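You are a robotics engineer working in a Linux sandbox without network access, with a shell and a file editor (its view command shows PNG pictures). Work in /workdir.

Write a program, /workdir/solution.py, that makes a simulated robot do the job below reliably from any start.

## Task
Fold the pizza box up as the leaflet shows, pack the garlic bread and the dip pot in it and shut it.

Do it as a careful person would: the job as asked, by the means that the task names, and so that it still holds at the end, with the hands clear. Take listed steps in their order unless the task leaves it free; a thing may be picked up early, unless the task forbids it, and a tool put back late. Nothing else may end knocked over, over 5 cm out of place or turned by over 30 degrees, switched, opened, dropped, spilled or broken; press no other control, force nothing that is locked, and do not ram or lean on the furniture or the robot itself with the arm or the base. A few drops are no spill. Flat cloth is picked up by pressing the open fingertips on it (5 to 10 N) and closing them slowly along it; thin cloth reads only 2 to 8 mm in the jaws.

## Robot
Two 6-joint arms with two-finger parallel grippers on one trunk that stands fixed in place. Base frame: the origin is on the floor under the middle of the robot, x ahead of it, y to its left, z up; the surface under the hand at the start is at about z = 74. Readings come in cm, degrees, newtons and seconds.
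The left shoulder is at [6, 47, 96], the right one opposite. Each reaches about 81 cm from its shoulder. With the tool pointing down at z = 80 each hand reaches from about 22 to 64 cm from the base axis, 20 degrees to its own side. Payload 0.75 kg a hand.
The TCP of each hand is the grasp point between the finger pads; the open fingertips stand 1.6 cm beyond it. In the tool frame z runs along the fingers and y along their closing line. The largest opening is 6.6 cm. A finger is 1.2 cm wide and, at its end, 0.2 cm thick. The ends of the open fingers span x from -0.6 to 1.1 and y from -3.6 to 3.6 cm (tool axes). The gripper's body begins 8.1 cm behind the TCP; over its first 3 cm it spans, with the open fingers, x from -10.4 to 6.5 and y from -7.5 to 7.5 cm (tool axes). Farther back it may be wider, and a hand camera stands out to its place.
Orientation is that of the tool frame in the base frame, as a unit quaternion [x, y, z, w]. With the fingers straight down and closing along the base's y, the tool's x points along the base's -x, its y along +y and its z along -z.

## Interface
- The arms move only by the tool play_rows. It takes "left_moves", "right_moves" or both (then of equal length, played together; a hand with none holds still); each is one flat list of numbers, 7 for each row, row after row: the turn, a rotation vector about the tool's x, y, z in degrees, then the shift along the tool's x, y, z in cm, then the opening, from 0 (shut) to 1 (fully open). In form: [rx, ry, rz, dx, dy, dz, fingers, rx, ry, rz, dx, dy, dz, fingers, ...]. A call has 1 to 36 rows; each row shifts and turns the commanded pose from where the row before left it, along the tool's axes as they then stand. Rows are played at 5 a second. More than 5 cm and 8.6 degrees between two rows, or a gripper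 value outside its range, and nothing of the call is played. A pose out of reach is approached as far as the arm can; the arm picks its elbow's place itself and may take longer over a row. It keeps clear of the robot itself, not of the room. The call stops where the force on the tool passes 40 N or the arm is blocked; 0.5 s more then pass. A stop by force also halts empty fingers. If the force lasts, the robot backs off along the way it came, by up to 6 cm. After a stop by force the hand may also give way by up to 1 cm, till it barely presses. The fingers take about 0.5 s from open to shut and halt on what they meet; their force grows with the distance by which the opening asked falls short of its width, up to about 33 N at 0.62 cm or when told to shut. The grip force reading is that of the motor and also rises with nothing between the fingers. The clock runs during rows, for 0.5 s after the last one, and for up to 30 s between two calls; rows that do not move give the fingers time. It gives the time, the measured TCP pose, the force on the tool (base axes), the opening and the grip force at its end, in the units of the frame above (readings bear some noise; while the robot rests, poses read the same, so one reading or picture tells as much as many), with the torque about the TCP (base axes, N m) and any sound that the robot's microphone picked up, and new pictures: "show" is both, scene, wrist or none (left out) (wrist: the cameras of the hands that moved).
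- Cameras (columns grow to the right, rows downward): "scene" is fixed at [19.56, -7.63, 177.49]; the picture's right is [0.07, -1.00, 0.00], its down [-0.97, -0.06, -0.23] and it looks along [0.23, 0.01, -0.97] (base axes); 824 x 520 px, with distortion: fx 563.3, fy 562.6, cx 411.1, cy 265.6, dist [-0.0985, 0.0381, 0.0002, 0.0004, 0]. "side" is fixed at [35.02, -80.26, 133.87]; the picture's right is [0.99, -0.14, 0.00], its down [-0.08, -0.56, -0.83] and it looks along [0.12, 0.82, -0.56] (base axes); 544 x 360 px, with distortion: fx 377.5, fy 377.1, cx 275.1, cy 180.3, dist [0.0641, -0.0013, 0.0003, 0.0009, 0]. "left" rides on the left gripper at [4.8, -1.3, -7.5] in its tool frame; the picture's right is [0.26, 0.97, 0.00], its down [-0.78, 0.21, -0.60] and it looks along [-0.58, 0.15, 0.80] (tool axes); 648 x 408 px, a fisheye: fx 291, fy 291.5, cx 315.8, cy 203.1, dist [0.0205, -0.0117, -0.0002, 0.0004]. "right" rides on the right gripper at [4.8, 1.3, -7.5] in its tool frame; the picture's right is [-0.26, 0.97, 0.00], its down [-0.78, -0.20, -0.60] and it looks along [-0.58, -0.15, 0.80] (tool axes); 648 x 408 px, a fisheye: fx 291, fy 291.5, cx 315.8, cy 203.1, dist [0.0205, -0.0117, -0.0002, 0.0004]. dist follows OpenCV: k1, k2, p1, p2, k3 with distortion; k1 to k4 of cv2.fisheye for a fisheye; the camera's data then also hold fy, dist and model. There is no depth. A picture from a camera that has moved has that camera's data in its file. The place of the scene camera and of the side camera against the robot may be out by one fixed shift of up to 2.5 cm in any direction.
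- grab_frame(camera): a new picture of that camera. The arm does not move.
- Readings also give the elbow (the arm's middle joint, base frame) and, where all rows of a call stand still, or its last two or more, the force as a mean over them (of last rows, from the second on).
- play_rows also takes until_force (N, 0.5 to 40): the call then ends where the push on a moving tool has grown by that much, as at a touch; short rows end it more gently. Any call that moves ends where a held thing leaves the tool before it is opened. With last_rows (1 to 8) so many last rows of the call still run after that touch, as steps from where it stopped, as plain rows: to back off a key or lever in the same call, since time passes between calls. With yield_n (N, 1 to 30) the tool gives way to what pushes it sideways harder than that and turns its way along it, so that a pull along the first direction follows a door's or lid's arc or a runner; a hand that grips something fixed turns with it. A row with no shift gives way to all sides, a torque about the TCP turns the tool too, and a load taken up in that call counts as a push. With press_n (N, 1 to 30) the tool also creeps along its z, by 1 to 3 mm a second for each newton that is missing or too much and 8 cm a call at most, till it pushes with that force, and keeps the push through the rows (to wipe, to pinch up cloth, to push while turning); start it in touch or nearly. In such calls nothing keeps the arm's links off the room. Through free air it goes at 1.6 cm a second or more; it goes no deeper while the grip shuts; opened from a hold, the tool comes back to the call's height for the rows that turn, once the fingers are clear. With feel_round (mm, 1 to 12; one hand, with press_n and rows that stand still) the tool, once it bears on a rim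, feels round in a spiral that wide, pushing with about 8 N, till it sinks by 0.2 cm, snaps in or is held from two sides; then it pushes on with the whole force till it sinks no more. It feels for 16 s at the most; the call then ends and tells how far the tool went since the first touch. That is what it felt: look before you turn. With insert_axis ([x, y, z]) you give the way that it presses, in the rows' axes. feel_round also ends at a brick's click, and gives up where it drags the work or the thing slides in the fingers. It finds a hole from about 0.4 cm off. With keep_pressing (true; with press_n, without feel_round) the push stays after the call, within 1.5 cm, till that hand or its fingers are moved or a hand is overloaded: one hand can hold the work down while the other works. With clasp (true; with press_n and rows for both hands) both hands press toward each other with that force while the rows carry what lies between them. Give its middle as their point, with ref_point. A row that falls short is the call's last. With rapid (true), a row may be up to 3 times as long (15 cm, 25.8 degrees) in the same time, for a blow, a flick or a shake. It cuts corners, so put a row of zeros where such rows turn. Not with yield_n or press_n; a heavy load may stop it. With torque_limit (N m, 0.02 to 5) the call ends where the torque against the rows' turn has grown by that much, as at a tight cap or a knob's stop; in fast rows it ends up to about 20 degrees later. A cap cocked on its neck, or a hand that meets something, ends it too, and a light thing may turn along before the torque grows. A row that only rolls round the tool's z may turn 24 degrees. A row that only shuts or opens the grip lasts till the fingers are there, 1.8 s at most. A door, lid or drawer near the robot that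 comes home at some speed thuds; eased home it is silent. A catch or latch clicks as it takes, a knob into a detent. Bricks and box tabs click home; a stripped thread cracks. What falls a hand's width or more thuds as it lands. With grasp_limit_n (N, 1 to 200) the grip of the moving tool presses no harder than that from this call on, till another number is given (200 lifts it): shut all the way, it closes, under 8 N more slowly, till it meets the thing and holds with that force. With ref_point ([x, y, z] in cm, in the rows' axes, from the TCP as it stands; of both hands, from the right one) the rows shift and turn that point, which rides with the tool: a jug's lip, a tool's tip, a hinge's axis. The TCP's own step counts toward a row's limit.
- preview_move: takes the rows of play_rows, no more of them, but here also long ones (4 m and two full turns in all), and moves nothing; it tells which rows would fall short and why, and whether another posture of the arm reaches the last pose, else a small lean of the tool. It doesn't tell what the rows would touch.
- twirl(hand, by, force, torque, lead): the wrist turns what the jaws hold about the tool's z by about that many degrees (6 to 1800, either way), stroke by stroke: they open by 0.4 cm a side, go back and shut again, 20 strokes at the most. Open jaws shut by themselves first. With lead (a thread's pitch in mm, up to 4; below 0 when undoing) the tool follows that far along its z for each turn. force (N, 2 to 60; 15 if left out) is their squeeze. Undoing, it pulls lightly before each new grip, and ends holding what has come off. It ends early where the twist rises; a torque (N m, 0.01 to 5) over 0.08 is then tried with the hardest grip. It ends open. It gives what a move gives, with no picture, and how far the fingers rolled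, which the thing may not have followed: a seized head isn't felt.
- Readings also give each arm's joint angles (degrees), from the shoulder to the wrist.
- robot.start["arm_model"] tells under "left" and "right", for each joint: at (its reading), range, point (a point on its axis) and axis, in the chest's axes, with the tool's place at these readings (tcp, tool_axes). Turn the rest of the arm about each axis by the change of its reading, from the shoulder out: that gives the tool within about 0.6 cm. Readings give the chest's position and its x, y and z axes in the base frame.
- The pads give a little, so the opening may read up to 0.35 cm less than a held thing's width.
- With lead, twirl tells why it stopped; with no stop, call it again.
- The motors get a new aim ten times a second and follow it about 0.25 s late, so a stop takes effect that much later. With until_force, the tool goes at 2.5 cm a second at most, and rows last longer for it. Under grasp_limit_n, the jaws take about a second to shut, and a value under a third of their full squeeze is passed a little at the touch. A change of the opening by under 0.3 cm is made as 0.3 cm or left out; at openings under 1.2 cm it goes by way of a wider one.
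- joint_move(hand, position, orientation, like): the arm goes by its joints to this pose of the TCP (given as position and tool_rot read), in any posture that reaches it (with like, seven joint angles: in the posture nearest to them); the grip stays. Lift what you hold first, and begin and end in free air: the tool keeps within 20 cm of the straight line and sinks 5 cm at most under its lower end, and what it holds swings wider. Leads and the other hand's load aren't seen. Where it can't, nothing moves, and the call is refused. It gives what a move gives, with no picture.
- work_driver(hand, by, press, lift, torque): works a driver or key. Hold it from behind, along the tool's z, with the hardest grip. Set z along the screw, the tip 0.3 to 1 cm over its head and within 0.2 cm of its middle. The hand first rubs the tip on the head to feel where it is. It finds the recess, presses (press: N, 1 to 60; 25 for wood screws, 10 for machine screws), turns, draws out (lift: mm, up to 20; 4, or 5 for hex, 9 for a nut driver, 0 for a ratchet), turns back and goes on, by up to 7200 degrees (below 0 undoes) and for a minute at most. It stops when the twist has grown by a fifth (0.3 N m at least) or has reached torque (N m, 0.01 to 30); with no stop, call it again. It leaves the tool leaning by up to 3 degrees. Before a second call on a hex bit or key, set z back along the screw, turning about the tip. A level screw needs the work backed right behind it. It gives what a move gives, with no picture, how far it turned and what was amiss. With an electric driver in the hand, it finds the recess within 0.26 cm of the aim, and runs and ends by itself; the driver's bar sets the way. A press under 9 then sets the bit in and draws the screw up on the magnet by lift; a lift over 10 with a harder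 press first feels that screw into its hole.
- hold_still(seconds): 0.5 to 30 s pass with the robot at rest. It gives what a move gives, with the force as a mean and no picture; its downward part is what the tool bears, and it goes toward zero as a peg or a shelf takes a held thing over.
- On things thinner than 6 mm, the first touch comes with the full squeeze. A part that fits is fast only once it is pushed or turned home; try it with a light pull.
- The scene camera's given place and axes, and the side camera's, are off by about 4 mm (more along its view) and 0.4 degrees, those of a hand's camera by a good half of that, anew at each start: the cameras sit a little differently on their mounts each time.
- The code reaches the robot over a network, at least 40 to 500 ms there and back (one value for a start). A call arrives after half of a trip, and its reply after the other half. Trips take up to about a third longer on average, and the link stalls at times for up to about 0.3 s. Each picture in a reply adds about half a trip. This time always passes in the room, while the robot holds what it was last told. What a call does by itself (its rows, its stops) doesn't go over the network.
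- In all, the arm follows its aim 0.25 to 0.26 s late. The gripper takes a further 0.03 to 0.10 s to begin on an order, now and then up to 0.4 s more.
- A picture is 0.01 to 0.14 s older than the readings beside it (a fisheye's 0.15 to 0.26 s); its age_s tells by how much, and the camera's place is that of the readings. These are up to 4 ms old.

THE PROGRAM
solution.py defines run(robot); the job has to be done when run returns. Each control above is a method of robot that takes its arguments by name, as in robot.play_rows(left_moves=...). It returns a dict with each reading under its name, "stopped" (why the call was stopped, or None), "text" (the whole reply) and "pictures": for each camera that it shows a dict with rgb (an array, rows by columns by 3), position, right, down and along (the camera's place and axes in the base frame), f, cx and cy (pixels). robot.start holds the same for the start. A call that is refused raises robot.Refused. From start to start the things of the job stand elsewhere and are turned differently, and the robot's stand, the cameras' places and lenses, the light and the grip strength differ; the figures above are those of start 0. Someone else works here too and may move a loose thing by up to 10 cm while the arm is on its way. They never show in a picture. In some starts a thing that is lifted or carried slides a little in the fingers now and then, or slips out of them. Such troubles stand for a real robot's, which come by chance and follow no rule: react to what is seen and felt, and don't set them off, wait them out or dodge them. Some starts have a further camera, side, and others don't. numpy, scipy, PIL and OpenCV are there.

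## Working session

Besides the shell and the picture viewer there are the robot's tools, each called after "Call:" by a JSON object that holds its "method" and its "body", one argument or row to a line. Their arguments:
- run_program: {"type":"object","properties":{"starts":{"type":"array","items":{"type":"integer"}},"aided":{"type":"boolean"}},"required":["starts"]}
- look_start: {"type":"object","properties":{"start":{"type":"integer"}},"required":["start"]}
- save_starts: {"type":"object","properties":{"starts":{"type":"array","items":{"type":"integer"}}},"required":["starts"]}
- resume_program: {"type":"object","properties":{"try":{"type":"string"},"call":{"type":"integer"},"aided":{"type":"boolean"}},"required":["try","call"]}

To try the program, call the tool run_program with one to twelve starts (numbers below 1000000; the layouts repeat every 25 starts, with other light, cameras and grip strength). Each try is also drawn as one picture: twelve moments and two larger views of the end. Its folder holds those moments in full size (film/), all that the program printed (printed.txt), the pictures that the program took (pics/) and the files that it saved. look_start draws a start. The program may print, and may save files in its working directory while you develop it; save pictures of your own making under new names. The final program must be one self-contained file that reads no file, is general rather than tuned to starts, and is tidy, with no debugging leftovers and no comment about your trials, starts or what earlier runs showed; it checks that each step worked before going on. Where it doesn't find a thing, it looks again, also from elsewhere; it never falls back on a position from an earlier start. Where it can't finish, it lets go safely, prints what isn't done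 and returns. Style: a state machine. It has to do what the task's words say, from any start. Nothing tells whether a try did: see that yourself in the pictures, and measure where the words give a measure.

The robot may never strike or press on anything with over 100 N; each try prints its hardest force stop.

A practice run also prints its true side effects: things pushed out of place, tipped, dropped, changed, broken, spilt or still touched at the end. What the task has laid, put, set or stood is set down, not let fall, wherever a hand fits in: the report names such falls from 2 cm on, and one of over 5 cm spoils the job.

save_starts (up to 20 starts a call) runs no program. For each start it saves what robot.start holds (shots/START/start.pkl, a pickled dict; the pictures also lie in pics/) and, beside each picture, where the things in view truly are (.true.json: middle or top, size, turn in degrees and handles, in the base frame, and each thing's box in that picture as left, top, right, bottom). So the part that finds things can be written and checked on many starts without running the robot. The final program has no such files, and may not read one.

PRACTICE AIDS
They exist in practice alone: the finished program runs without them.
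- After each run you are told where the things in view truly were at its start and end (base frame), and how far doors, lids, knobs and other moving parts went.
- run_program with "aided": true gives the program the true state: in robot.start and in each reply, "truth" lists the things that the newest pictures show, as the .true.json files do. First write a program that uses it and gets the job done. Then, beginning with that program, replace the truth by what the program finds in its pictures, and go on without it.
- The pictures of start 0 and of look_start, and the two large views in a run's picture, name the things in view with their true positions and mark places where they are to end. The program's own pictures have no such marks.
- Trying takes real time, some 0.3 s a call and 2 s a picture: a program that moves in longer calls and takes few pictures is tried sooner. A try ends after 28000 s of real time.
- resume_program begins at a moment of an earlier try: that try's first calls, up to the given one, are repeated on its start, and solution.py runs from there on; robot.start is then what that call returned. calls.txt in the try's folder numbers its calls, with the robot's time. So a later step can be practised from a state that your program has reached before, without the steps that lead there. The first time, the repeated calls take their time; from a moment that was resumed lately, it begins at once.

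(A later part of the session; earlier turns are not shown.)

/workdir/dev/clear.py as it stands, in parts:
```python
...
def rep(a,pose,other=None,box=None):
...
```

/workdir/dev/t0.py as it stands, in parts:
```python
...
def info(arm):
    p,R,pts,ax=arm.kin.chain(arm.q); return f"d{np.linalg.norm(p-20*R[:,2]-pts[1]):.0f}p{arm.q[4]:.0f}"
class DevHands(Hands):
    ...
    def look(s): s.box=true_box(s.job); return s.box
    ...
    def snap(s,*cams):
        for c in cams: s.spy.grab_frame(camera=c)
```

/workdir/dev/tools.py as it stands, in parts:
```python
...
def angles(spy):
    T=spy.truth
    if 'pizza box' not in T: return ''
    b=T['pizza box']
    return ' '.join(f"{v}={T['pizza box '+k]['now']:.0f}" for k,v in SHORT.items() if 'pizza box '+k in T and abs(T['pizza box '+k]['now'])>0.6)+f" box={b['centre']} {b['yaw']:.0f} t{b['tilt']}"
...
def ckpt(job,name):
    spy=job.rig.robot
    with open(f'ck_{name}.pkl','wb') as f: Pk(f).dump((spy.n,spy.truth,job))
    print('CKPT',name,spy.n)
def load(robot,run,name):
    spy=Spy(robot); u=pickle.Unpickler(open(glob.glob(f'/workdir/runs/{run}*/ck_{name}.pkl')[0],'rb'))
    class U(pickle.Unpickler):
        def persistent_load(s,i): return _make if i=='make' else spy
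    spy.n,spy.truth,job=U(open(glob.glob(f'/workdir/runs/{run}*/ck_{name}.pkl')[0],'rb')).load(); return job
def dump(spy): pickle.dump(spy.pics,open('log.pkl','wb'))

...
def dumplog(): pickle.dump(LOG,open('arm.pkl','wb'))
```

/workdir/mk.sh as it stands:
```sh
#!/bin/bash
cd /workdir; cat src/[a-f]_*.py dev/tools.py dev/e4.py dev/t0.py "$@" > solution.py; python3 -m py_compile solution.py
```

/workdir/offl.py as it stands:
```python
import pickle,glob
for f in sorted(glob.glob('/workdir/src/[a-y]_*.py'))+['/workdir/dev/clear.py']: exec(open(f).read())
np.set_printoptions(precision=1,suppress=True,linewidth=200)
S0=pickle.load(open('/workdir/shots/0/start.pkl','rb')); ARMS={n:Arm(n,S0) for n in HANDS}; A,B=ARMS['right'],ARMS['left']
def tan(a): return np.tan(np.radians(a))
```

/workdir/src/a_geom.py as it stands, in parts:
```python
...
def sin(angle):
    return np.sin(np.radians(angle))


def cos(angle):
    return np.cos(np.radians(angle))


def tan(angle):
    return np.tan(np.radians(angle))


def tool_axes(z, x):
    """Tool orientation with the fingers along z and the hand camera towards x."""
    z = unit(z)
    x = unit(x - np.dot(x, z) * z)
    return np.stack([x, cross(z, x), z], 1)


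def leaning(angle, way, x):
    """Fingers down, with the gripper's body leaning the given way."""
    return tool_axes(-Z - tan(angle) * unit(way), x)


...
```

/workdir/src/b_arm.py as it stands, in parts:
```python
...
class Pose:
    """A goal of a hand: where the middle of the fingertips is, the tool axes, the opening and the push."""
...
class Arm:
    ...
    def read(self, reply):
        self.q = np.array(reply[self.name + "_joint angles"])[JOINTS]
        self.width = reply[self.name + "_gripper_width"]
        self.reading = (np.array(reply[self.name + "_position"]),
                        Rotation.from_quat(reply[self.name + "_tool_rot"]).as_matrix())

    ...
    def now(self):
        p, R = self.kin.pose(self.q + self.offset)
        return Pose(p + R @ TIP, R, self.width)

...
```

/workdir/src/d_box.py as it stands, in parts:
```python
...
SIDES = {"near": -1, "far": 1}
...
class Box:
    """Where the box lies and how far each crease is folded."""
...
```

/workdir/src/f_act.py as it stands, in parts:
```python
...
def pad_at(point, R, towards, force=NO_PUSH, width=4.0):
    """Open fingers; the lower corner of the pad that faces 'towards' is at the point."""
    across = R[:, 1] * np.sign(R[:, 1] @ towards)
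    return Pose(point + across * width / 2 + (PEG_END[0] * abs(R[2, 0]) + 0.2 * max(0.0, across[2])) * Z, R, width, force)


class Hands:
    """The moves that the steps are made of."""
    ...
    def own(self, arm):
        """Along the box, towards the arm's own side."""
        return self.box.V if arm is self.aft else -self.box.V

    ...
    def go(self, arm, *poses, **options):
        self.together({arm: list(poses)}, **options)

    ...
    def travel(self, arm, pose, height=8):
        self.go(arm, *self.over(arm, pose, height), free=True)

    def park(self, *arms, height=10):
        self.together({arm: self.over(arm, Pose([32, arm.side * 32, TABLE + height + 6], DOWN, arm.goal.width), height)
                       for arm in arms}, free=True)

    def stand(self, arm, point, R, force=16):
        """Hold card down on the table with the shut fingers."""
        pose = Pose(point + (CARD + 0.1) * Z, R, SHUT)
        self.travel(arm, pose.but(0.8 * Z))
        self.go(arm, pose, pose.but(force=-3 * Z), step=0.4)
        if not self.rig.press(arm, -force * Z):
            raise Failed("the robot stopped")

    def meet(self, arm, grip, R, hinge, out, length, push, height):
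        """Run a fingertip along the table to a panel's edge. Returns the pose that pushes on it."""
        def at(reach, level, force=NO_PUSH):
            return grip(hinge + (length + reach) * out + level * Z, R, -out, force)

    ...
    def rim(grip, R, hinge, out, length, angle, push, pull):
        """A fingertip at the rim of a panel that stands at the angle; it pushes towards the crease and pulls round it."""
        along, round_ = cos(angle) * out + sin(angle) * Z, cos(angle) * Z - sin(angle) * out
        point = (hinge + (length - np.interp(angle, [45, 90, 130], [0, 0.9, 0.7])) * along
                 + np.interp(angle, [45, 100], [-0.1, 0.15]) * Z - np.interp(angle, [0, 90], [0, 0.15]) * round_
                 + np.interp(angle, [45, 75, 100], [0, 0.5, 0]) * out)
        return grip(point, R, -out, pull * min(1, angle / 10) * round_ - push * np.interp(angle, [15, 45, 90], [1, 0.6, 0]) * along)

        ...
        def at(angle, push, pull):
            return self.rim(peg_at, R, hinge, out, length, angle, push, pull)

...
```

Call:
{"method": "resume_program", "body": {
  "try": "039_start1",
  "call": 25,
  "aided": true
}}

```text
start 1: the program ran to its end; ended at 68 s after 19 calls; force stops 0; side effects: pizza box is still touched; picture: runs/063_start1/film.png
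truly, at the start (base frame, cm): pizza box middle [38.6, -1.4, 74.1], turned 7.0 degrees; garlic bread middle [56.6, 39.3, 75.2], turned 115.0 degrees; pizza box inside top [38.5, -1.2, 74.3], turned 7.0 degrees; dip pot middle [41.4, -38.5, 75.1], turned 73.0 degrees; pizza box back wall middle [37.0, 10.6, 74.1], turned to -0.0 degrees (shut 90.0, open 0.0); pizza box left back ear middle [25.5, 9.0, 74.1], turned to 0.0 degrees (shut 90.0, open 0.0); pizza box lid middle [35.5, 22.1, 74.1], turned to 0.0 degrees (shut 90.0, open 0.0); pizza box left lid wing middle [24.9, 21.1, 74.1], turned to 0.0 degrees (shut 90.0, open 0.0); pizza box right back ear middle [48.5, 12.1, 74.1], turned to 0.0 degrees (shut 90.0, open 0.0); pizza box left side middle [27.0, -2.9, 74.1], turned to 0.0 degrees (shut 90.0, open 0.0); pizza box left front ear middle [28.7, -15.1, 74.1], turned to -0.0 degrees (shut 90.0, open 0.0); pizza box right lid wing middle [46.0, 23.8, 74.1], turned to 0.0 degrees (shut 90.0, open 0.0); pizza box front wall middle [40.1, -13.4, 74.1], turned to -0.0 degrees (shut 90.0, open 0.0); pizza box wall top middle [40.5, -16.2, 74.1], turned to -0.0 degrees (shut 90.0, open 0.0); pizza box inner wall middle [40.9, -18.9, 74.1], turned to 0.0 degrees (shut 90.0, open 0.0); pizza box right side middle [50.1, 0.1, 74.1], turned to 0.0 degrees (shut 90.0, open 0.0)
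truly, at the end (base frame, cm): pizza box middle [39.4, -7.8, 74.1], turned -18.0 degrees; garlic bread middle [56.6, 39.3, 75.2], turned 115.0 degrees; pizza box inside top [39.4, -7.7, 74.3], turned -18.0 degrees; dip pot middle [41.4, -38.5, 75.1], turned 73.0 degrees; pizza box right side middle [50.5, -11.4, 74.2], turned to 0.0 degrees (shut 90.0, open 0.0); pizza box back wall middle [43.1, 3.7, 74.1], turned to 0.0 degrees (shut 90.0, open 0.0); pizza box right back ear middle [54.1, 0.1, 74.2], turned to 0.0 degrees (shut 90.0, open 0.0); pizza box left side middle [28.3, -4.3, 74.2], turned to 0.0 degrees (shut 90.0, open 0.0); pizza box left back ear middle [32.0, 7.2, 74.2], turned to 0.0 degrees (shut 90.0, open 0.0); pizza box right front ear middle [46.7, -23.0, 74.2], turned to 0.0 degrees (shut 90.0, open 0.0); pizza box front wall middle [35.7, -19.4, 74.2], turned to 0.0 degrees (shut 90.0, open 0.0); pizza box wall top middle [34.9, -22.1, 74.2], turned to -0.0 degrees (shut 90.0, open 0.0); pizza box left front ear middle [24.6, -16.0, 74.2], turned to 0.0 degrees (shut 90.0, open 0.0); leaflet middle [73.7, -5.4, 87.3], turned -82.0 degrees; pizza box lid middle [46.6, 14.8, 74.1], turned to -0.0 degrees (shut 90.0, open 0.0); pizza box inner wall middle [34.0, -24.7, 74.2], turned to -0.0 degrees (shut 90.0, open 0.0)
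truly, parts that move: pizza box back wall turns from 90 (shut) to 0 (open) degrees: -0 at the start, -0 to -0 on the way, 0 at the end; pizza box left back ear turns from 90 (shut) to 0 (open) degrees: 0 at the start, 0 to 0 on the way, 0 at the end; pizza box lid turns from 90 (shut) to 0 (open) degrees: 0 at the start, 0 to 0 on the way, -0 at the end; pizza box left lid wing turns from 90 (shut) to 0 (open) degrees: 0 at the start, 0 to 0.1 on the way, 0.1 at the end; pizza box right back ear turns from 90 (shut) to 0 (open) degrees: 0 at the start, 0 to 0 on the way, 0 at the end; pizza box left side turns from 90 (shut) to 0 (open) degrees: 0 at the start, 0 to 0 on the way, 0 at the end; pizza box left front ear turns from 90 (shut) to 0 (open) degrees: -0 at the start, -0 to -0 on the way, 0 at the end; pizza box right lid wing turns from 90 (shut) to 0 (open) degrees: 0 at the start, 0 to 0 on the way, 0 at the end
31 pry r[-2.5  0.8 -0.6] F28 d55p60 w4.0  @39.7,-8.2,-18
32 pry r[-0.2 -0.5 -0.6] F28 d56p63 w4.0  @39.7,-8.2,-18
35 pry r[-2.4  0.7 -0.6] F28 d55p59 w4.0  @39.7,-8.2,-18
36 pry r[-0.  -0.3 -0.5] F28 d56p63 w4.0  @39.7,-8.2,-18
39 pry r[-2.6  0.7 -0.7] F27 d55p60 w4.0  @39.7,-8.2,-18
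40 pry r[ 0.1 -0.2 -0.2] F28 d56p63 w4.0  @39.7,-8.2,-18
43 pry r[-2.6  0.7 -0.5] F22 d55p59 w4.0  @39.7,-8.2,-18
44 pry r[-0.1 -0.2 -0.1] F29 d56p63 w4.0  @39.7,-8.2,-18
FAILED no lift
 @39.7,-8.2,-18
```

```bash
cd /workdir; cat > dev/y2.py <<'EOF'
def run(robot):
    job=load(robot,'039','station'); d=DevHands(job); spy=d.spy; d.quiet=True; A,B=d.fore,d.aft
    try:
        b=d.look(); out=b.U
        d.stand(B,b.at(0,3),leaning(30,d.own(B)*cos(48)-out*sin(48),-b.U),17); ckpt(job,'held'); first=True
        def trial(lean,tilt,push,press,level=-.1,snap=False):
            nonlocal first
            b=d.look(); out=b.U; own=d.own(A); h=b.at(9.17,2.3); L=4.87
            R=tool_axes(-Z-tan(lean)*own-tan(tilt)*out,own); P=lambda r,w,F=0*Z:pad_at(h+(L+r)*out+w*Z,R,-out,F)
            E=lambda:(lambda e:'(%.2f %.2f)'%(e@out,e[2]))(A.now().tip-P(0,0).tip); C=lambda:'c%.2f'%(L*sin(d.look().angles['far side']))
            d.travel(A,P(.8,.6),8 if first else 1); first=False; s=f'lean{lean} tilt{tilt} push{push} press{press}: '
            d.go(A,P(.8,0),P(.8,level,-2*Z),step=.4); s+='down'+E()
            d.go(A,P(.4,level,-Z),P(0,level,-Z),P(0,level,-Z-4*out),P(0,level,-press*Z-6*out),step=.4); s+=' met'+E()
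            if snap: d.snap(A.name)
            d.go(A,P(0,level,-press*Z-push*out),P(0,level,-press*Z-push*out)); s+=' push'+E()+C()
            for w,pull in ((0,0),(.1,2),(.3,4)):
                d.go(A,P(0,w,pull*Z-push*out)); s+=' '+E()+C()
            print(s,info(A)); d.go(A,P(1,1.2),step=1.5)
            if d.look().angles['far side']>.5: d.go(A,P(-1,1.2),P(-1,.3,-6*Z),P(-1,.3,-6*Z),P(-1,1.2),P(1,1.2))
        trial(18,7,11,3,snap=True); trial(18,7,11,8); trial(18,7,7,5); trial(18,3,9,5); trial(18,15,9,5); trial(8,7,9,5,snap=True); trial(8,3,9,5)
    except Failed as e: print('FAILED',e)
    dumplog(); dump(spy)
EOF
./mk.sh dev/y2.py
```

```text
(no output)
```

Call:
{"method": "resume_program", "body": {
  "try": "039_start1",
  "call": 25,
  "aided": true
}}

```text
start 1: the program ran to its end; ended at 101 s after 63 calls; force stops 0; side effects: pizza box is still touched; picture: runs/064_start1/film.png
truly, at the start (base frame, cm): pizza box middle [38.6, -1.4, 74.1], turned 7.0 degrees; garlic bread middle [56.6, 39.3, 75.2], turned 115.0 degrees; pizza box inside top [38.5, -1.2, 74.3], turned 7.0 degrees; dip pot middle [41.4, -38.5, 75.1], turned 73.0 degrees; pizza box back wall middle [37.0, 10.6, 74.1], turned to -0.0 degrees (shut 90.0, open 0.0); pizza box left back ear middle [25.5, 9.0, 74.1], turned to 0.0 degrees (shut 90.0, open 0.0); pizza box lid middle [35.5, 22.1, 74.1], turned to 0.0 degrees (shut 90.0, open 0.0); pizza box left lid wing middle [24.9, 21.1, 74.1], turned to 0.0 degrees (shut 90.0, open 0.0); pizza box right back ear middle [48.5, 12.1, 74.1], turned to 0.0 degrees (shut 90.0, open 0.0); pizza box left side middle [27.0, -2.9, 74.1], turned to 0.0 degrees (shut 90.0, open 0.0); pizza box left front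 ear middle [28.7, -15.1, 74.1], turned to -0.0 degrees (shut 90.0, open 0.0); pizza box right lid wing middle [46.0, 23.8, 74.1], turned to 0.0 degrees (shut 90.0, open 0.0); pizza box front wall middle [40.1, -13.4, 74.1], turned to -0.0 degrees (shut 90.0, open 0.0); pizza box wall top middle [40.5, -16.2, 74.1], turned to -0.0 degrees (shut 90.0, open 0.0); pizza box inner wall middle [40.9, -18.9, 74.1], turned to 0.0 degrees (shut 90.0, open 0.0); pizza box right side middle [50.1, 0.1, 74.1], turned to 0.0 degrees (shut 90.0, open 0.0)
truly, at the end (base frame, cm): pizza box middle [39.3, -7.9, 74.1], turned -18.0 degrees; garlic bread middle [56.6, 39.3, 75.2], turned 115.0 degrees; pizza box inside top [39.4, -7.7, 74.3], turned -18.0 degrees; dip pot middle [41.4, -38.5, 75.1], turned 73.0 degrees; pizza box right side middle [50.4, -11.4, 74.2], turned to 0.3 degrees (shut 90.0, open 0.0); pizza box back wall middle [43.0, 3.7, 74.1], turned to 0.0 degrees (shut 90.0, open 0.0); pizza box right back ear middle [54.0, 0.1, 74.2], turned to 0.0 degrees (shut 90.0, open 0.0); pizza box left side middle [28.3, -4.3, 74.2], turned to 0.0 degrees (shut 90.0, open 0.0); pizza box left back ear middle [31.9, 7.2, 74.2], turned to 0.0 degrees (shut 90.0, open 0.0); pizza box right front ear middle [46.7, -23.1, 74.2], turned to 0.0 degrees (shut 90.0, open 0.0); pizza box front wall middle [35.6, -19.4, 74.2], turned to 0.0 degrees (shut 90.0, open 0.0); pizza box wall top middle [34.8, -22.1, 74.2], turned to -0.0 degrees (shut 90.0, open 0.0); pizza box left front ear middle [24.5, -16.0, 74.2], turned to 0.0 degrees (shut 90.0, open 0.0); pizza box lid middle [46.5, 14.7, 74.1], turned to -0.0 degrees (shut 90.0, open 0.0); pizza box inner wall middle [34.0, -24.7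, 74.2], turned to -0.0 degrees (shut 90.0, open 0.0); leaflet middle [73.7, -5.4, 87.3], turned -82.0 degrees
truly, parts that move: pizza box back wall turns from 90 (shut) to 0 (open) degrees: -0 at the start, -0 to -0 on the way, 0 at the end; pizza box left back ear turns from 90 (shut) to 0 (open) degrees: 0 at the start, 0 to 0 on the way, 0 at the end; pizza box lid turns from 90 (shut) to 0 (open) degrees: 0 at the start, 0 to 0 on the way, -0 at the end; pizza box left lid wing turns from 90 (shut) to 0 (open) degrees: 0 at the start, 0 to 0.1 on the way, 0.1 at the end; pizza box right back ear turns from 90 (shut) to 0 (open) degrees: 0 at the start, 0 to 0 on the way, 0 at the end; pizza box left side turns from 90 (shut) to 0 (open) degrees: 0 at the start, 0 to 0 on the way, 0 at the end; pizza box left front ear turns from 90 (shut) to 0 (open) degrees: -0 at the start, -0 to -0 on the way, 0 at the end; pizza box right lid wing turns from 90 (shut) to 0 (open) degrees: 0 at the start, 0 to 0 on the way, 0 at the end
CKPT held 28
lean18 tilt7 push11 press3: down(0.75 -0.01) met(-0.07 0.02) push(-0.07 0.05)c-0.00 (-0.17 0.06)c0.01 (-0.17 0.21)c0.08 (-0.23 0.20)c0.17 d56p58
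lean18 tilt7 push11 press8: down(0.67 -0.06) met(0.21 0.03) push(0.18 0.08)c0.08 (-0.14 0.16)c0.17 (-0.17 0.20)c0.22 (-0.16 0.35)c0.31 d56p59
lean18 tilt7 push7 press5: down(0.80 -0.05) met(0.16 0.00) push(0.17 0.01)c0.04 (-0.10 0.07)c0.04 (-0.13 0.07)c0.05 (-0.15 0.46)c0.45 d55p58
lean18 tilt3 push9 press5: down(0.94 0.01) met(-0.03 0.09) push(-0.10 0.05)c-0.00 (-0.23 0.11)c0.03 (-0.25 0.14)c0.09 (-0.26 0.38)c0.32 d55p52
lean18 tilt15 push9 press5: down(1.00 -0.01) met(-0.12 0.07) push(-0.08 0.09)c0.08 (-0.14 0.19)c0.20 (-0.14 0.19)c0.22 (-0.20 0.31)c0.26 d58p70
lean8 tilt7 push9 press5: down(0.91 -0.07) met(-0.05 0.07) push(-0.08 0.08)c0.03 (-0.21 0.04)c0.03 (-0.19 0.15)c0.08 (-0.27 0.46)c0.40 d58p74
lean8 tilt3 push9 press5: down(0.91 0.04) met(-0.05 0.08) push(-0.07 0.08)c-0.00 (-0.15 0.04)c0.00 (-0.13 0.39)c0.25 (-0.18 0.38)c0.36 d57p68
```

```bash
cd /workdir; cat > dev/y2.py <<'EOF'
def run(robot):
    job=load(robot,'064','held'); d=DevHands(job); spy=d.spy; d.quiet=True; A,B=d.fore,d.aft
    try:
        def trial(arm,name,v,lean,tilt,push,calls,height=8):
            sign=SIDES[name]; b=d.look(); out=sign*b.U; own=d.own(arm); h=b.at(sign*9.17,v); L=4.87
            R=tool_axes(-Z-tan(lean)*own-tan(tilt)*out,own); P=lambda r,w,F=0*Z:pad_at(h+(L+r)*out+w*Z,R,-out,F)
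            def E():
                e=arm.now().tip-P(0,0).tip; a=d.look().angles[name+' side']; return ' [%.1f: %.2f %.2f]'%(a,e@out+L-L*cos(a),e[2]-L*sin(a))
            first=d.meet(arm,pad_at,R,h,out,L,push,height); s=name+E()
            d.go(arm,first,first); s+=E()
            for c in calls:
                d.go(arm,*[d.rim(pad_at,R,h,out,L,a,push,6) for a in c]); s+=E()
            d.go(arm,P(1.5,3.2),step=1.5); print(s,E())
        trial(A,'far',2.3,18,7,11,[[0,0,1,2,3.5,5,6.5,8],[9.5,11,12.5,14],[16,18,20],[23,26,29],[32,35,38]])
        d.park(A,B); b=d.look(); d.stand(A,b.at(0,3),leaning(30,d.own(A)*cos(40)+b.U*sin(40),-b.U),17)
        trial(B,'near',3.7,14,7,11,[[0,0,1,2,3.5,5,6.5,8,9.5,11,12.5,14,16,18,20,23,26,29]])
    except Failed as e: print('FAILED',e)
    dumplog(); dump(spy)
EOF
./mk.sh dev/y2.py
```

```text
(no output)
```

Call:
{"method": "resume_program", "body": {
  "try": "064_start1",
  "call": 28,
  "aided": true
}}

```text
start 1: the program ran to its end; ended at 76 s after 18 calls; force stops 0; side effects: pizza box is still touched; picture: runs/065_start1/film.png
truly, at the start (base frame, cm): pizza box middle [38.6, -1.4, 74.1], turned 7.0 degrees; garlic bread middle [56.6, 39.3, 75.2], turned 115.0 degrees; pizza box inside top [38.5, -1.2, 74.3], turned 7.0 degrees; dip pot middle [41.4, -38.5, 75.1], turned 73.0 degrees; pizza box back wall middle [37.0, 10.6, 74.1], turned to -0.0 degrees (shut 90.0, open 0.0); pizza box left back ear middle [25.5, 9.0, 74.1], turned to 0.0 degrees (shut 90.0, open 0.0); pizza box lid middle [35.5, 22.1, 74.1], turned to 0.0 degrees (shut 90.0, open 0.0); pizza box left lid wing middle [24.9, 21.1, 74.1], turned to 0.0 degrees (shut 90.0, open 0.0); pizza box right back ear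 middle [48.5, 12.1, 74.1], turned to 0.0 degrees (shut 90.0, open 0.0); pizza box left side middle [27.0, -2.9, 74.1], turned to 0.0 degrees (shut 90.0, open 0.0); pizza box left front ear middle [28.7, -15.1, 74.1], turned to -0.0 degrees (shut 90.0, open 0.0); pizza box right lid wing middle [46.0, 23.8, 74.1], turned to 0.0 degrees (shut 90.0, open 0.0); pizza box front wall middle [40.1, -13.4, 74.1], turned to -0.0 degrees (shut 90.0, open 0.0); pizza box wall top middle [40.5, -16.2, 74.1], turned to -0.0 degrees (shut 90.0, open 0.0); pizza box inner wall middle [40.9, -18.9, 74.1], turned to 0.0 degrees (shut 90.0, open 0.0); pizza box right side middle [50.1, 0.1, 74.1], turned to 0.0 degrees (shut 90.0, open 0.0)
truly, at the end (base frame, cm): pizza box middle [39.5, -7.1, 74.1], turned -19.0 degrees; garlic bread middle [56.6, 39.3, 75.2], turned 115.0 degrees; pizza box inside top [39.5, -7.0, 74.3], turned -19.0 degrees; dip pot middle [41.4, -38.5, 75.1], turned 73.0 degrees; pizza box left side middle [28.5, -3.4, 74.2], turned to 0.0 degrees (shut 90.0, open 0.0); pizza box back wall middle [43.3, 4.3, 74.1], turned to 0.0 degrees (shut 90.0, open 0.0); pizza box left back ear middle [32.3, 8.0, 74.2], turned to 0.0 degrees (shut 90.0, open 0.0); pizza box right side middle [50.5, -10.9, 74.2], turned to 0.1 degrees (shut 90.0, open 0.0); pizza box front wall middle [35.6, -18.6, 74.2], turned to 0.0 degrees (shut 90.0, open 0.0); pizza box right back ear middle [54.3, 0.6, 74.2], turned to 0.0 degrees (shut 90.0, open 0.0); pizza box left front ear middle [24.5, -15.0, 74.2], turned to 0.0 degrees (shut 90.0, open 0.0); pizza box wall top middle [34.7, -21.3, 74.2], turned to -0.0 degrees (shut 90.0, open 0.0); pizza box right front ear middle [46.5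, -22.5, 74.2], turned to 0.0 degrees (shut 90.0, open 0.0); pizza box inner wall middle [33.8, -23.9, 74.2], turned to -0.0 degrees (shut 90.0, open 0.0); pizza box left lid wing middle [37.1, 19.1, 74.2], turned to 0.1 degrees (shut 90.0, open 0.0); pizza box lid middle [47.1, 15.3, 74.1], turned to -0.0 degrees (shut 90.0, open 0.0)
truly, parts that move: pizza box back wall turns from 90 (shut) to 0 (open) degrees: -0 at the start, -0 to -0 on the way, 0 at the end; pizza box left back ear turns from 90 (shut) to 0 (open) degrees: 0 at the start, 0 to 0 on the way, 0 at the end; pizza box lid turns from 90 (shut) to 0 (open) degrees: 0 at the start, 0 to 0 on the way, -0 at the end; pizza box left lid wing turns from 90 (shut) to 0 (open) degrees: 0 at the start, 0 to 0.1 on the way, 0.1 at the end; pizza box right back ear turns from 90 (shut) to 0 (open) degrees: 0 at the start, 0 to 0 on the way, 0 at the end; pizza box left side turns from 90 (shut) to 0 (open) degrees: 0 at the start, 0 to 0 on the way, 0 at the end; pizza box left front ear turns from 90 (shut) to 0 (open) degrees: -0 at the start, -0 to -0 on the way, 0 at the end; pizza box right lid wing turns from 90 (shut) to 0 (open) degrees: 0 at the start, 0 to 0 on the way, 0 at the end
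far [0.0: 0.19 0.02] [0.0: 0.10 0.05] [4.3: -0.16 0.13] [7.6: -0.18 0.05] [12.7: -0.21 0.07] [0.1: -3.08 1.38] [0.1: -3.32 2.09]  [0.1: 1.51 2.51]
near [-0.0: -0.12 -0.11] [0.0: -0.38 -0.08] [0.0: -2.40 3.13]  [0.0: 1.07 3.19]
```

```bash
cd /workdir
cat > o4.py <<'EOF'
exec(open('offl.py').read())
for place in ([39,-5,-20],):
 for name,sd,P_,H_,ang,opts in (('far',1,A,B,{},((48,30,0,0),(25,32,0,0))),('near',-1,B,A,{'far side':90},((40,30,0,0),(20,32,0,0)))):
  b=Box(place,ang); N=sd*b.U; sv=P_.side; own=b.V*sv
  for hd,hl,uh,vh in opts:
    H=Pose(b.at(sd*uh,vh,.4),tool_axes(-Z-tan(hl)*(-own*cos(hd)-N*sin(hd)),-b.U),.3)
    print(name,P_.name,'hd',hd,vh,'H',rep(H_,H,box=b))
    for lean,sx,dv,w in ((18,1,6,3),(18,-1,6,3),(25,1,6,3),(25,-1,6,3),(25,1,4,3)):
      R=tool_axes(-Z-tan(lean)*own-tan(7)*N,own*sx)
      print('     sweep',lean,sx,dv,*[rep(P_,Hands.rim(lambda *a:pad_at(*a,width=w),R,b.at(sd*9.17,vh+dv*sv),N,4.87,a,0,0),H)+' |' for a in (0,90,152)])
EOF
python3 o4.py
```

```text
far right hd 48 0 H d51 fr7 p24 r35 xmin30 base:1.4
     sweep 18 1 6 d50 fr23 p46 r-53 xmin41 gap4.2 | d47 fr22 p46 r-49 xmin39 gap1.8 | d45 fr24 p39 r-47 xmin36 gap0.7 |
     sweep 18 -1 6 d49 fr24 p45 r125 xmin41 gap7.4 | d47 fr23 p45 r130 xmin39 gap5.0 | d44 fr25 p38 r131 xmin34 gap3.0 |
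     sweep 25 1 6 d48 fr34 p40 r-65 xmin41 gap4.7 | d45 fr33 p39 r-60 xmin39 gap3.7 | d43 fr37 p32 r-61 xmin35 gap2.5 |
     sweep 25 -1 6 d47 fr35 p39 r114 xmin40 gap8.4 | d45 fr34 p38 r119 xmin37 gap5.7 | d42 fr38 p31 r117 xmin33 gap3.7 |
     sweep 25 1 4 d49 fr32 p41 r-61 xmin41 gap4.3 | d47 fr31 p40 r-56 xmin40 gap2.2 | d44 fr34 p34 r-57 xmin36 gap0.9 |
far right hd 25 0 H d52 fr33 p32 r10 xmin32 base:1.3
     sweep 18 1 6 d50 fr23 p46 r-53 xmin41 gap2.9 | d47 fr22 p46 r-49 xmin39 gap4.0 | d45 fr24 p39 r-47 xmin36 gap2.9 |
     sweep 18 -1 6 d49 fr24 p45 r125 xmin41 gap7.4 | d47 fr23 p45 r130 xmin39 gap5.4 | d44 fr25 p38 r131 xmin34 gap2.2 |
     sweep 25 1 6 d48 fr34 p40 r-65 xmin41 gap4.6 | d45 fr33 p39 r-60 xmin39 gap4.9 | d43 fr37 p32 r-61 xmin35 gap3.7 |
     sweep 25 -1 6 d47 fr35 p39 r114 xmin40 gap8.4 | d45 fr34 p38 r119 xmin37 gap5.8 | d42 fr38 p31 r117 xmin33 gap2.9 |
     sweep 25 1 4 d49 fr32 p41 r-61 xmin41 gap3.3 | d47 fr31 p40 r-56 xmin40 gap4.2 | d44 fr34 p34 r-57 xmin36 gap1.9 |
near left hd 40 0 H d49 fr40 p46 r29 xmin34 base:1.4
     sweep 18 1 6 d42 fr22 p27 r-73 xmin21 gap8.1 | d46 fr18 p38 r-70 xmin28 gap5.1 | d49 fr18 p41 r-72 xmin30 gap2.4 |
     sweep 18 -1 6 d42 fr24 p27 r105 xmin21 gap8.4 | d46 fr19 p38 r108 xmin28 gap5.4 | d49 fr18 p41 r106 xmin30 gap3.4 |
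     sweep 25 1 6 d41 fr42 p25 r-94 xmin22 gap8.6 | d45 fr32 p35 r-85 xmin28 gap5.7 | d48 fr31 p38 r-85 xmin30 gap2.9 |
     sweep 25 -1 6 d41 fr44 p25 r83 xmin22 gap9.0 | d44 fr33 p35 r93 xmin29 gap6.2 | d48 fr32 p38 r93 xmin30 gap4.0 |
     sweep 25 1 4 d42 fr40 p25 r-89 xmin21 gap7.5 | d46 fr30 p35 r-81 xmin27 gap4.1 | d49 fr29 p39 r-82 xmin29 gap2.0 |
near left hd 20 0 H d45 fr50 p31 r18 xmin32 base:1.3
     sweep 18 1 6 d42 fr22 p27 r-73 xmin21 gap7.7 | d46 fr18 p38 r-70 xmin28 gap4.9 | d49 fr18 p41 r-72 xmin30 gap3.0 |
     sweep 18 -1 6 d42 fr24 p27 r105 xmin21 gap8.0 | d46 fr19 p38 r108 xmin28 gap5.7 | d49 fr18 p41 r106 xmin30 gap2.5 |
     sweep 25 1 6 d41 fr42 p25 r-94 xmin22 gap8.5 | d45 fr32 p35 r-85 xmin28 gap5.1 | d48 fr31 p38 r-85 xmin30 gap3.8 |
     sweep 25 -1 6 d41 fr44 p25 r83 xmin22 gap8.9 | d44 fr33 p35 r93 xmin29 gap6.0 | d48 fr32 p38 r93 xmin30 gap3.3 |
     sweep 25 1 4 d42 fr40 p25 r-89 xmin21 gap7.3 | d46 fr30 p35 r-81 xmin27 gap4.4 | d49 fr29 p39 r-82 xmin29 gap2.0 |
```

```bash
cd /workdir && ls . src dev && cat mk.sh && cat src/a_geom.py src/b_arm.py
```

```text
.:
__pycache__
common.py
dev
fit9.pkl
ld.py
m1.png
mk.sh
o1.py
o2.py
o3.py
o4.py
o5.py
off.py
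offl.py
pics
runs
shots
solution.py
src
start0

dev:
a3.py
a4.py
a5.py
al.py
clear.py
e1.py
e2.py
e3.py
e4.py
e5.py
e6.py
f0.py
f1.py
fit0.py
g0.py
g1.py
g2.py
g3.py
g4.py
h0.py
h1.py
lib.py
t0.py
tools.py
x1.py
x10.py
x11.py
x12.py
x13.py
x14.py
x15.py
x16.py
x17.py
x18.py
x2.py
x3.py
x4.py
x5.py
x6.py
x7.py
x8.py
x9.py
y1.py
y2.py

src:
a_geom.py
b_arm.py
c_see.py
d_box.py
f_act.py
#!/bin/bash
cd /workdir; cat src/[a-f]_*.py dev/tools.py dev/e4.py dev/t0.py "$@" > solution.py; python3 -m py_compile solution.py
"""Folds the pizza box, packs the garlic bread and the dip pot in it and shuts it.

Lengths are in cm, angles in degrees, forces in N.
"""
import re

import cv2
import numpy as np
from scipy.ndimage import map_coordinates
from scipy.optimize import least_squares
from scipy.spatial.transform import Rotation

X, Y, Z = np.eye(3)
HANDS = ("left", "right")
TABLE = 74.0
OPENING = 6.6
TIP = np.array([0.36, 0.0, 1.69])    # middle of the fingers' ends, in tool axes
TIP_HALF_WIDTH = 0.52


class Failed(Exception):
    """A step could not be done."""


# ---------------------------------------------------------------- geometry

def unit(v):
    v = np.asarray(v, float)
    return v / np.linalg.norm(v)


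def cross(a, b):
    return np.array([a[1] * b[2] - a[2] * b[1], a[2] * b[0] - a[0] * b[2], a[0] * b[1] - a[1] * b[0]])


def turn(vector):
    """Rotation matrix of a rotation vector."""
    return cv2.Rodrigues(np.radians(np.asarray(vector, float)))[0]


def turn_vector(matrix):
    return np.degrees(Rotation.from_matrix(matrix).as_rotvec())


def sin(angle):
    return np.sin(np.radians(angle))


def cos(angle):
    return np.cos(np.radians(angle))


def tan(angle):
    return np.tan(np.radians(angle))


def tool_axes(z, x):
    """Tool orientation with the fingers along z and the hand camera towards x."""
    z = unit(z)
    x = unit(x - np.dot(x, z) * z)
    return np.stack([x, cross(z, x), z], 1)


def leaning(angle, way, x):
    """Fingers down, with the gripper's body leaning the given way."""
    return tool_axes(-Z - tan(angle) * unit(way), x)


DOWN = tool_axes(-Z, -X)


# ---------------------------------------------------------------- arms

JOINTS = [0, 1, 3, 4, 5, 6]                                   # the entries of a joint reading that move
STIFFNESS = np.radians([165.0, 180.0, 380.0, 42.0, 110.0, 20.0])   # N m per degree
FRICTION = np.array([0.15, 0.43, 0.40, 0.20, 0.30, 0.24])     # lag of an unloaded joint
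FRICTION_PER_LOAD = np.array([0.0, 0.09, 0.0, 0.0, 0.0, 0.0])
SAG_PER_LOAD = np.array([0.0, -0.18, -0.11, -1.0, -0.4, 0.0])


class Kinematics:
    def __init__(self, model, chest):
        self.zero = np.array(model["at"])[JOINTS]
        self.points = np.array(model["point"])[JOINTS] + chest
        self.axes = np.array([unit(model["axis"][j]) for j in JOINTS])
        self.limits = np.array(model["range"])[JOINTS]
        self.tcp = np.array(model["tcp"]) + chest
        self.tool = Rotation.from_matrix(np.array(model["tool_axes"]).T).as_matrix()

    def chain(self, q):
        """TCP, tool axes, and a point and the axis of each joint."""
        R, t, points, axes = np.eye(3), np.zeros(3), [], []
        for axis, point, change in zip(self.axes, self.points, q - self.zero):
            points.append(R @ point + t)
            axes.append(R @ axis)
            S = turn(axis * change)
            t, R = t + R @ (point - S @ point), R @ S
        return R @ self.tcp + t, R @ self.tool, np.array(points), np.array(axes)

    def pose(self, q):
        return self.chain(q)[:2]

    def solve(self, p, R, q):
        """Joint angles near q for a TCP pose, or None."""
        for _ in range(40):
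            at, S, points, axes = self.chain(q)
            error = np.r_[p - at, 20 * np.radians(turn_vector(R @ S.T))]
            if np.linalg.norm(error) < 0.003:
                inside = np.all((q > self.limits[:, 0] + 1) & (q < self.limits[:, 1] - 1))
                return q if inside else None
            J = np.c_[np.cross(axes, at - points), 20 * axes].T
            step = np.degrees(np.linalg.solve(J.T @ J + 0.05 * np.eye(6), J.T @ error))
            q = q + step * min(1.0, 15 / np.abs(step).max())
        return None

    def torques(self, q, force):
        """Joint torques of the arm's own weight, and those that give a force at the fingertips."""
        p, R, points, axes = self.chain(q)
        masses = (((points[1] + points[2]) / 2, 7.8, 2), ((points[2] + points[4]) / 2, 6.9, 3), (p - 11 * R[:, 2], 8.8, 6))
        weight = np.zeros(6)
        for place, newtons, carried in masses:
            weight[:carried] -= newtons * np.cross(axes, place - points)[:carried, 2] / 100
        return weight, np.cross(axes, p + R @ TIP - points) @ force / 100


class Pose:
    """A goal of a hand: where the middle of the fingertips is, the tool axes, the opening and the push."""

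    def __init__(self, tip, R, width, force=(0, 0, 0)):
        self.tip, self.R, self.width, self.force = np.asarray(tip, float), R, width, np.asarray(force, float)

    def but(self, by=(0, 0, 0), **changes):
        fields = dict(tip=self.tip + by, R=self.R, width=self.width, force=self.force)
        return Pose(**{**fields, **changes})

    def towards(self, other, t):
        R = self.R @ turn(t * turn_vector(self.R.T @ other.R))
        return Pose(self.tip + t * (other.tip - self.tip), R, self.width + t * (other.width - self.width),
                    self.force + t * (other.force - self.force))


class Arm:
    """One arm: takes true fingertip poses and makes up for joint offsets, sag and friction."""

    def __init__(self, name, start):
        self.name = name
        self.side = 1 if name == "left" else -1
        self.kin = Kinematics(start["arm_model"][name], np.array(start["chest position"]))
        self.offset = np.zeros(6)        # true joint angles less their readings
        self.trim = np.zeros((2, 6))     # learnt extra lag, running backwards and forwards
        self.way = np.ones(6)
        self.read(start)
        self.rest()

    def read(self, reply):
        self.q = np.array(reply[self.name + "_joint angles"])[JOINTS]
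        self.width = reply[self.name + "_gripper_width"]
        self.reading = (np.array(reply[self.name + "_position"]),
                        Rotation.from_quat(reply[self.name + "_tool_rot"]).as_matrix())

    def rest(self):
        """Take the present place as goal and command."""
        self.command, self.aim, self.sent, self.goal = self.reading, self.q, self.q, self.now()

    def now(self):
        p, R = self.kin.pose(self.q + self.offset)
        return Pose(p + R @ TIP, R, self.width)

    def joints_for(self, pose, near):
        q = self.kin.solve(pose.tip - pose.R @ TIP, pose.R, near + self.offset)
        return None if q is None else q - self.offset

    def lag(self, q, way, force):
        """How far the command must lead the joints."""
        weight, push = self.kin.torques(q, force)
        friction = (FRICTION + FRICTION_PER_LOAD * np.abs(weight)) * way + (self.trim[1] - self.trim[0]) * way / 2
        return friction + SAG_PER_LOAD * weight + self.trim.mean(0) + push / STIFFNESS

    def strained(self, q, force):
        """Joint angles with the little that a push moves them on."""
        return q + 0.25 * self.kin.torques(q, force)[1] / STIFFNESS

    def path(self, waypoints, step, swing):
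        poses, last = [], self.goal
        for goal in waypoints:
            size = max(np.linalg.norm(goal.tip - last.tip) / step, np.linalg.norm(turn_vector(last.R.T @ goal.R)) / swing)
            n = max(1, int(np.ceil(size - 1e-6)))
            poses += [last.towards(goal, (i + 1) / n) for i in range(n)]
            last = goal
        return poses

    def plan(self, poses):
        """For each pose: itself, its joint angles, the joints' directions and the angles to ask for."""
        rows, q, way, turned_at = [], self.aim, self.way, self.strained(self.aim, self.goal.force)
        for pose in poses:
            q = self.joints_for(pose, q)
            if q is None:
                raise Failed(f"the {self.name} hand does not reach {np.round(pose.tip, 1)}")
            at = self.strained(q, pose.force)
            way = np.where((at - turned_at) * way < -0.08, -way, way)
            turned_at = np.where((at - turned_at) * way > 0, at, turned_at)
            rows.append((pose, q, way, q + self.lag(q, way, pose.force)))
        return rows

    def learn(self, before):
        """After a move through free air: note how far each joint that moved has lagged."""
        moved = (self.q - before) * self.way > 0.25
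        surprise = np.clip(self.sent - self.q - self.lag(self.aim, self.way, np.zeros(3)), -0.8, 0.8)
        gain = np.array([0.5, 0.8, 0.7, 0.4, 0.4, 0.4])
        for row, sign in enumerate((-1, 1)):
            self.trim[row] += moved * gain * surprise * np.where(self.way == sign, 1.0, 0.3)


class Rig:
    """Both arms and the cameras."""

    def __init__(self, robot):
        self.robot = robot
        self.arms = {name: Arm(name, robot.start) for name in HANDS}
        self.cameras = list(robot.start["pictures"])
        self.heard = ""

    def take(self, reply):
        for arm in self.arms.values():
            arm.read(reply)
        self.heard += reply["text"]
        return reply

    def jump(self, arm, pose):
        """Go by the joints; this also tells the exact commanded pose."""
        p = pose.tip - pose.R @ TIP
        self.take(self.robot.joint_move(hand=arm.name, position=p.tolist(),
                                        orientation=Rotation.from_matrix(pose.R).as_quat().tolist()))
        arm.rest()
        arm.command, arm.goal.width = (p, pose.R), arm.width

    def move(self, paths, step=3.5, swing=7.5, free=False, **options):
        """Play the waypoints of one or both arms together. False if the robot stopped on the way."""
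        plans = {arm: arm.plan(arm.path(way, step, swing)) for arm, way in paths.items()}
        return self.play(plans, free, options)

    def play(self, plans, free, options):
        count = max(len(plan) for plan in plans.values())
        rows, commands = [], {arm: arm.command for arm in plans}
        for i in range(count):
            steps = {arm: plan[min(i, len(plan) - 1)] for arm, plan in plans.items()}
            ends = {arm: arm.kin.pose(step[3]) for arm, step in steps.items()}
            shifts = {arm: ends[arm][0] - commands[arm][0] for arm in plans}
            turns = {arm: turn_vector(commands[arm][1].T @ ends[arm][1]) for arm in plans}
            parts = 1 + int(max(max(np.linalg.norm(shifts[a]) / 4.9, np.linalg.norm(turns[a]) / 8.5) for a in plans))
            for _ in range(parts):
                row = {}
                for arm, step in steps.items():
                    p, R = commands[arm]
                    opening = min(1.0, max(0.0, step[0].width / OPENING))
                    commands[arm] = (p + shifts[arm] / parts, R @ turn(turns[arm] / parts))
                    row[arm] = ([*(turns[arm] / parts), *(R.T @ shifts[arm] / parts), opening], step, commands[arm])
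                rows.append(row)
        before = {arm: arm.q for arm in plans}
        for first in range(0, len(rows), 36):
            chunk = rows[first:first + 36]
            moves = {arm.name + "_moves": [float(v) for row in chunk for v in row[arm][0]] for arm in plans}
            reply = self.take(self.robot.play_rows(**moves, **options))
            stop = reply["stopped"] and re.search(r"row (\d+)", reply["stopped"])
            last = chunk[min(int(stop.group(1)), len(chunk)) - 1] if stop else chunk[-1]
            for arm in plans:
                (arm.goal, arm.aim, arm.way, arm.sent), arm.command = last[arm][1:]
            if reply["stopped"] or "out of reach" in reply["text"]:
                self.stopped(reply["stopped"] or "out of reach")
                return False
        if free:
            for arm in plans:
                arm.learn(before[arm])
        return True

    def stopped(self, why):
        print("stopped:", why)
        if "reach" in why:
            raise Failed(why)
        for arm in self.arms.values():
            width = arm.goal.width
            arm.rest()
            arm.goal.width = width

    def settle(self, *arms, within=0.12):
        """In free air: correct what is left of the error."""
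        for _ in range(3):
            plans = {}
            for arm in arms:
                if np.linalg.norm(arm.now().tip - arm.goal.tip) > within:
                    error = arm.aim - arm.q
                    way = np.where(np.abs(error) > 0.11, np.sign(error), arm.way)
                    sent = np.where(way == arm.way, arm.sent + error * (error * way > 0.06), arm.aim + arm.lag(arm.aim, way, np.zeros(3)))
                    plans[arm] = [(arm.goal, arm.aim, way, sent)]
            if not plans:
                break
            self.play(plans, True, {})

    def press(self, arm, force):
        """Push from where the tool touches. Friction is only partly made up for: it counts toward the force stop."""
        way = 0.6 * np.sign(arm.kin.torques(arm.q, force)[1])
        goal = arm.now().but(force=force, width=arm.goal.width)
        rows = [(goal, arm.q, np.sign(way), arm.q + arm.lag(arm.q, way * k, force * k)) for k in (0.6, 1.0)]
        return self.play({arm: rows}, False, {})

    def picture(self, camera):
        picture = self.robot.grab_frame(camera=camera)["pictures"][camera]
        return View(camera, picture, self.arms.get(camera))
```

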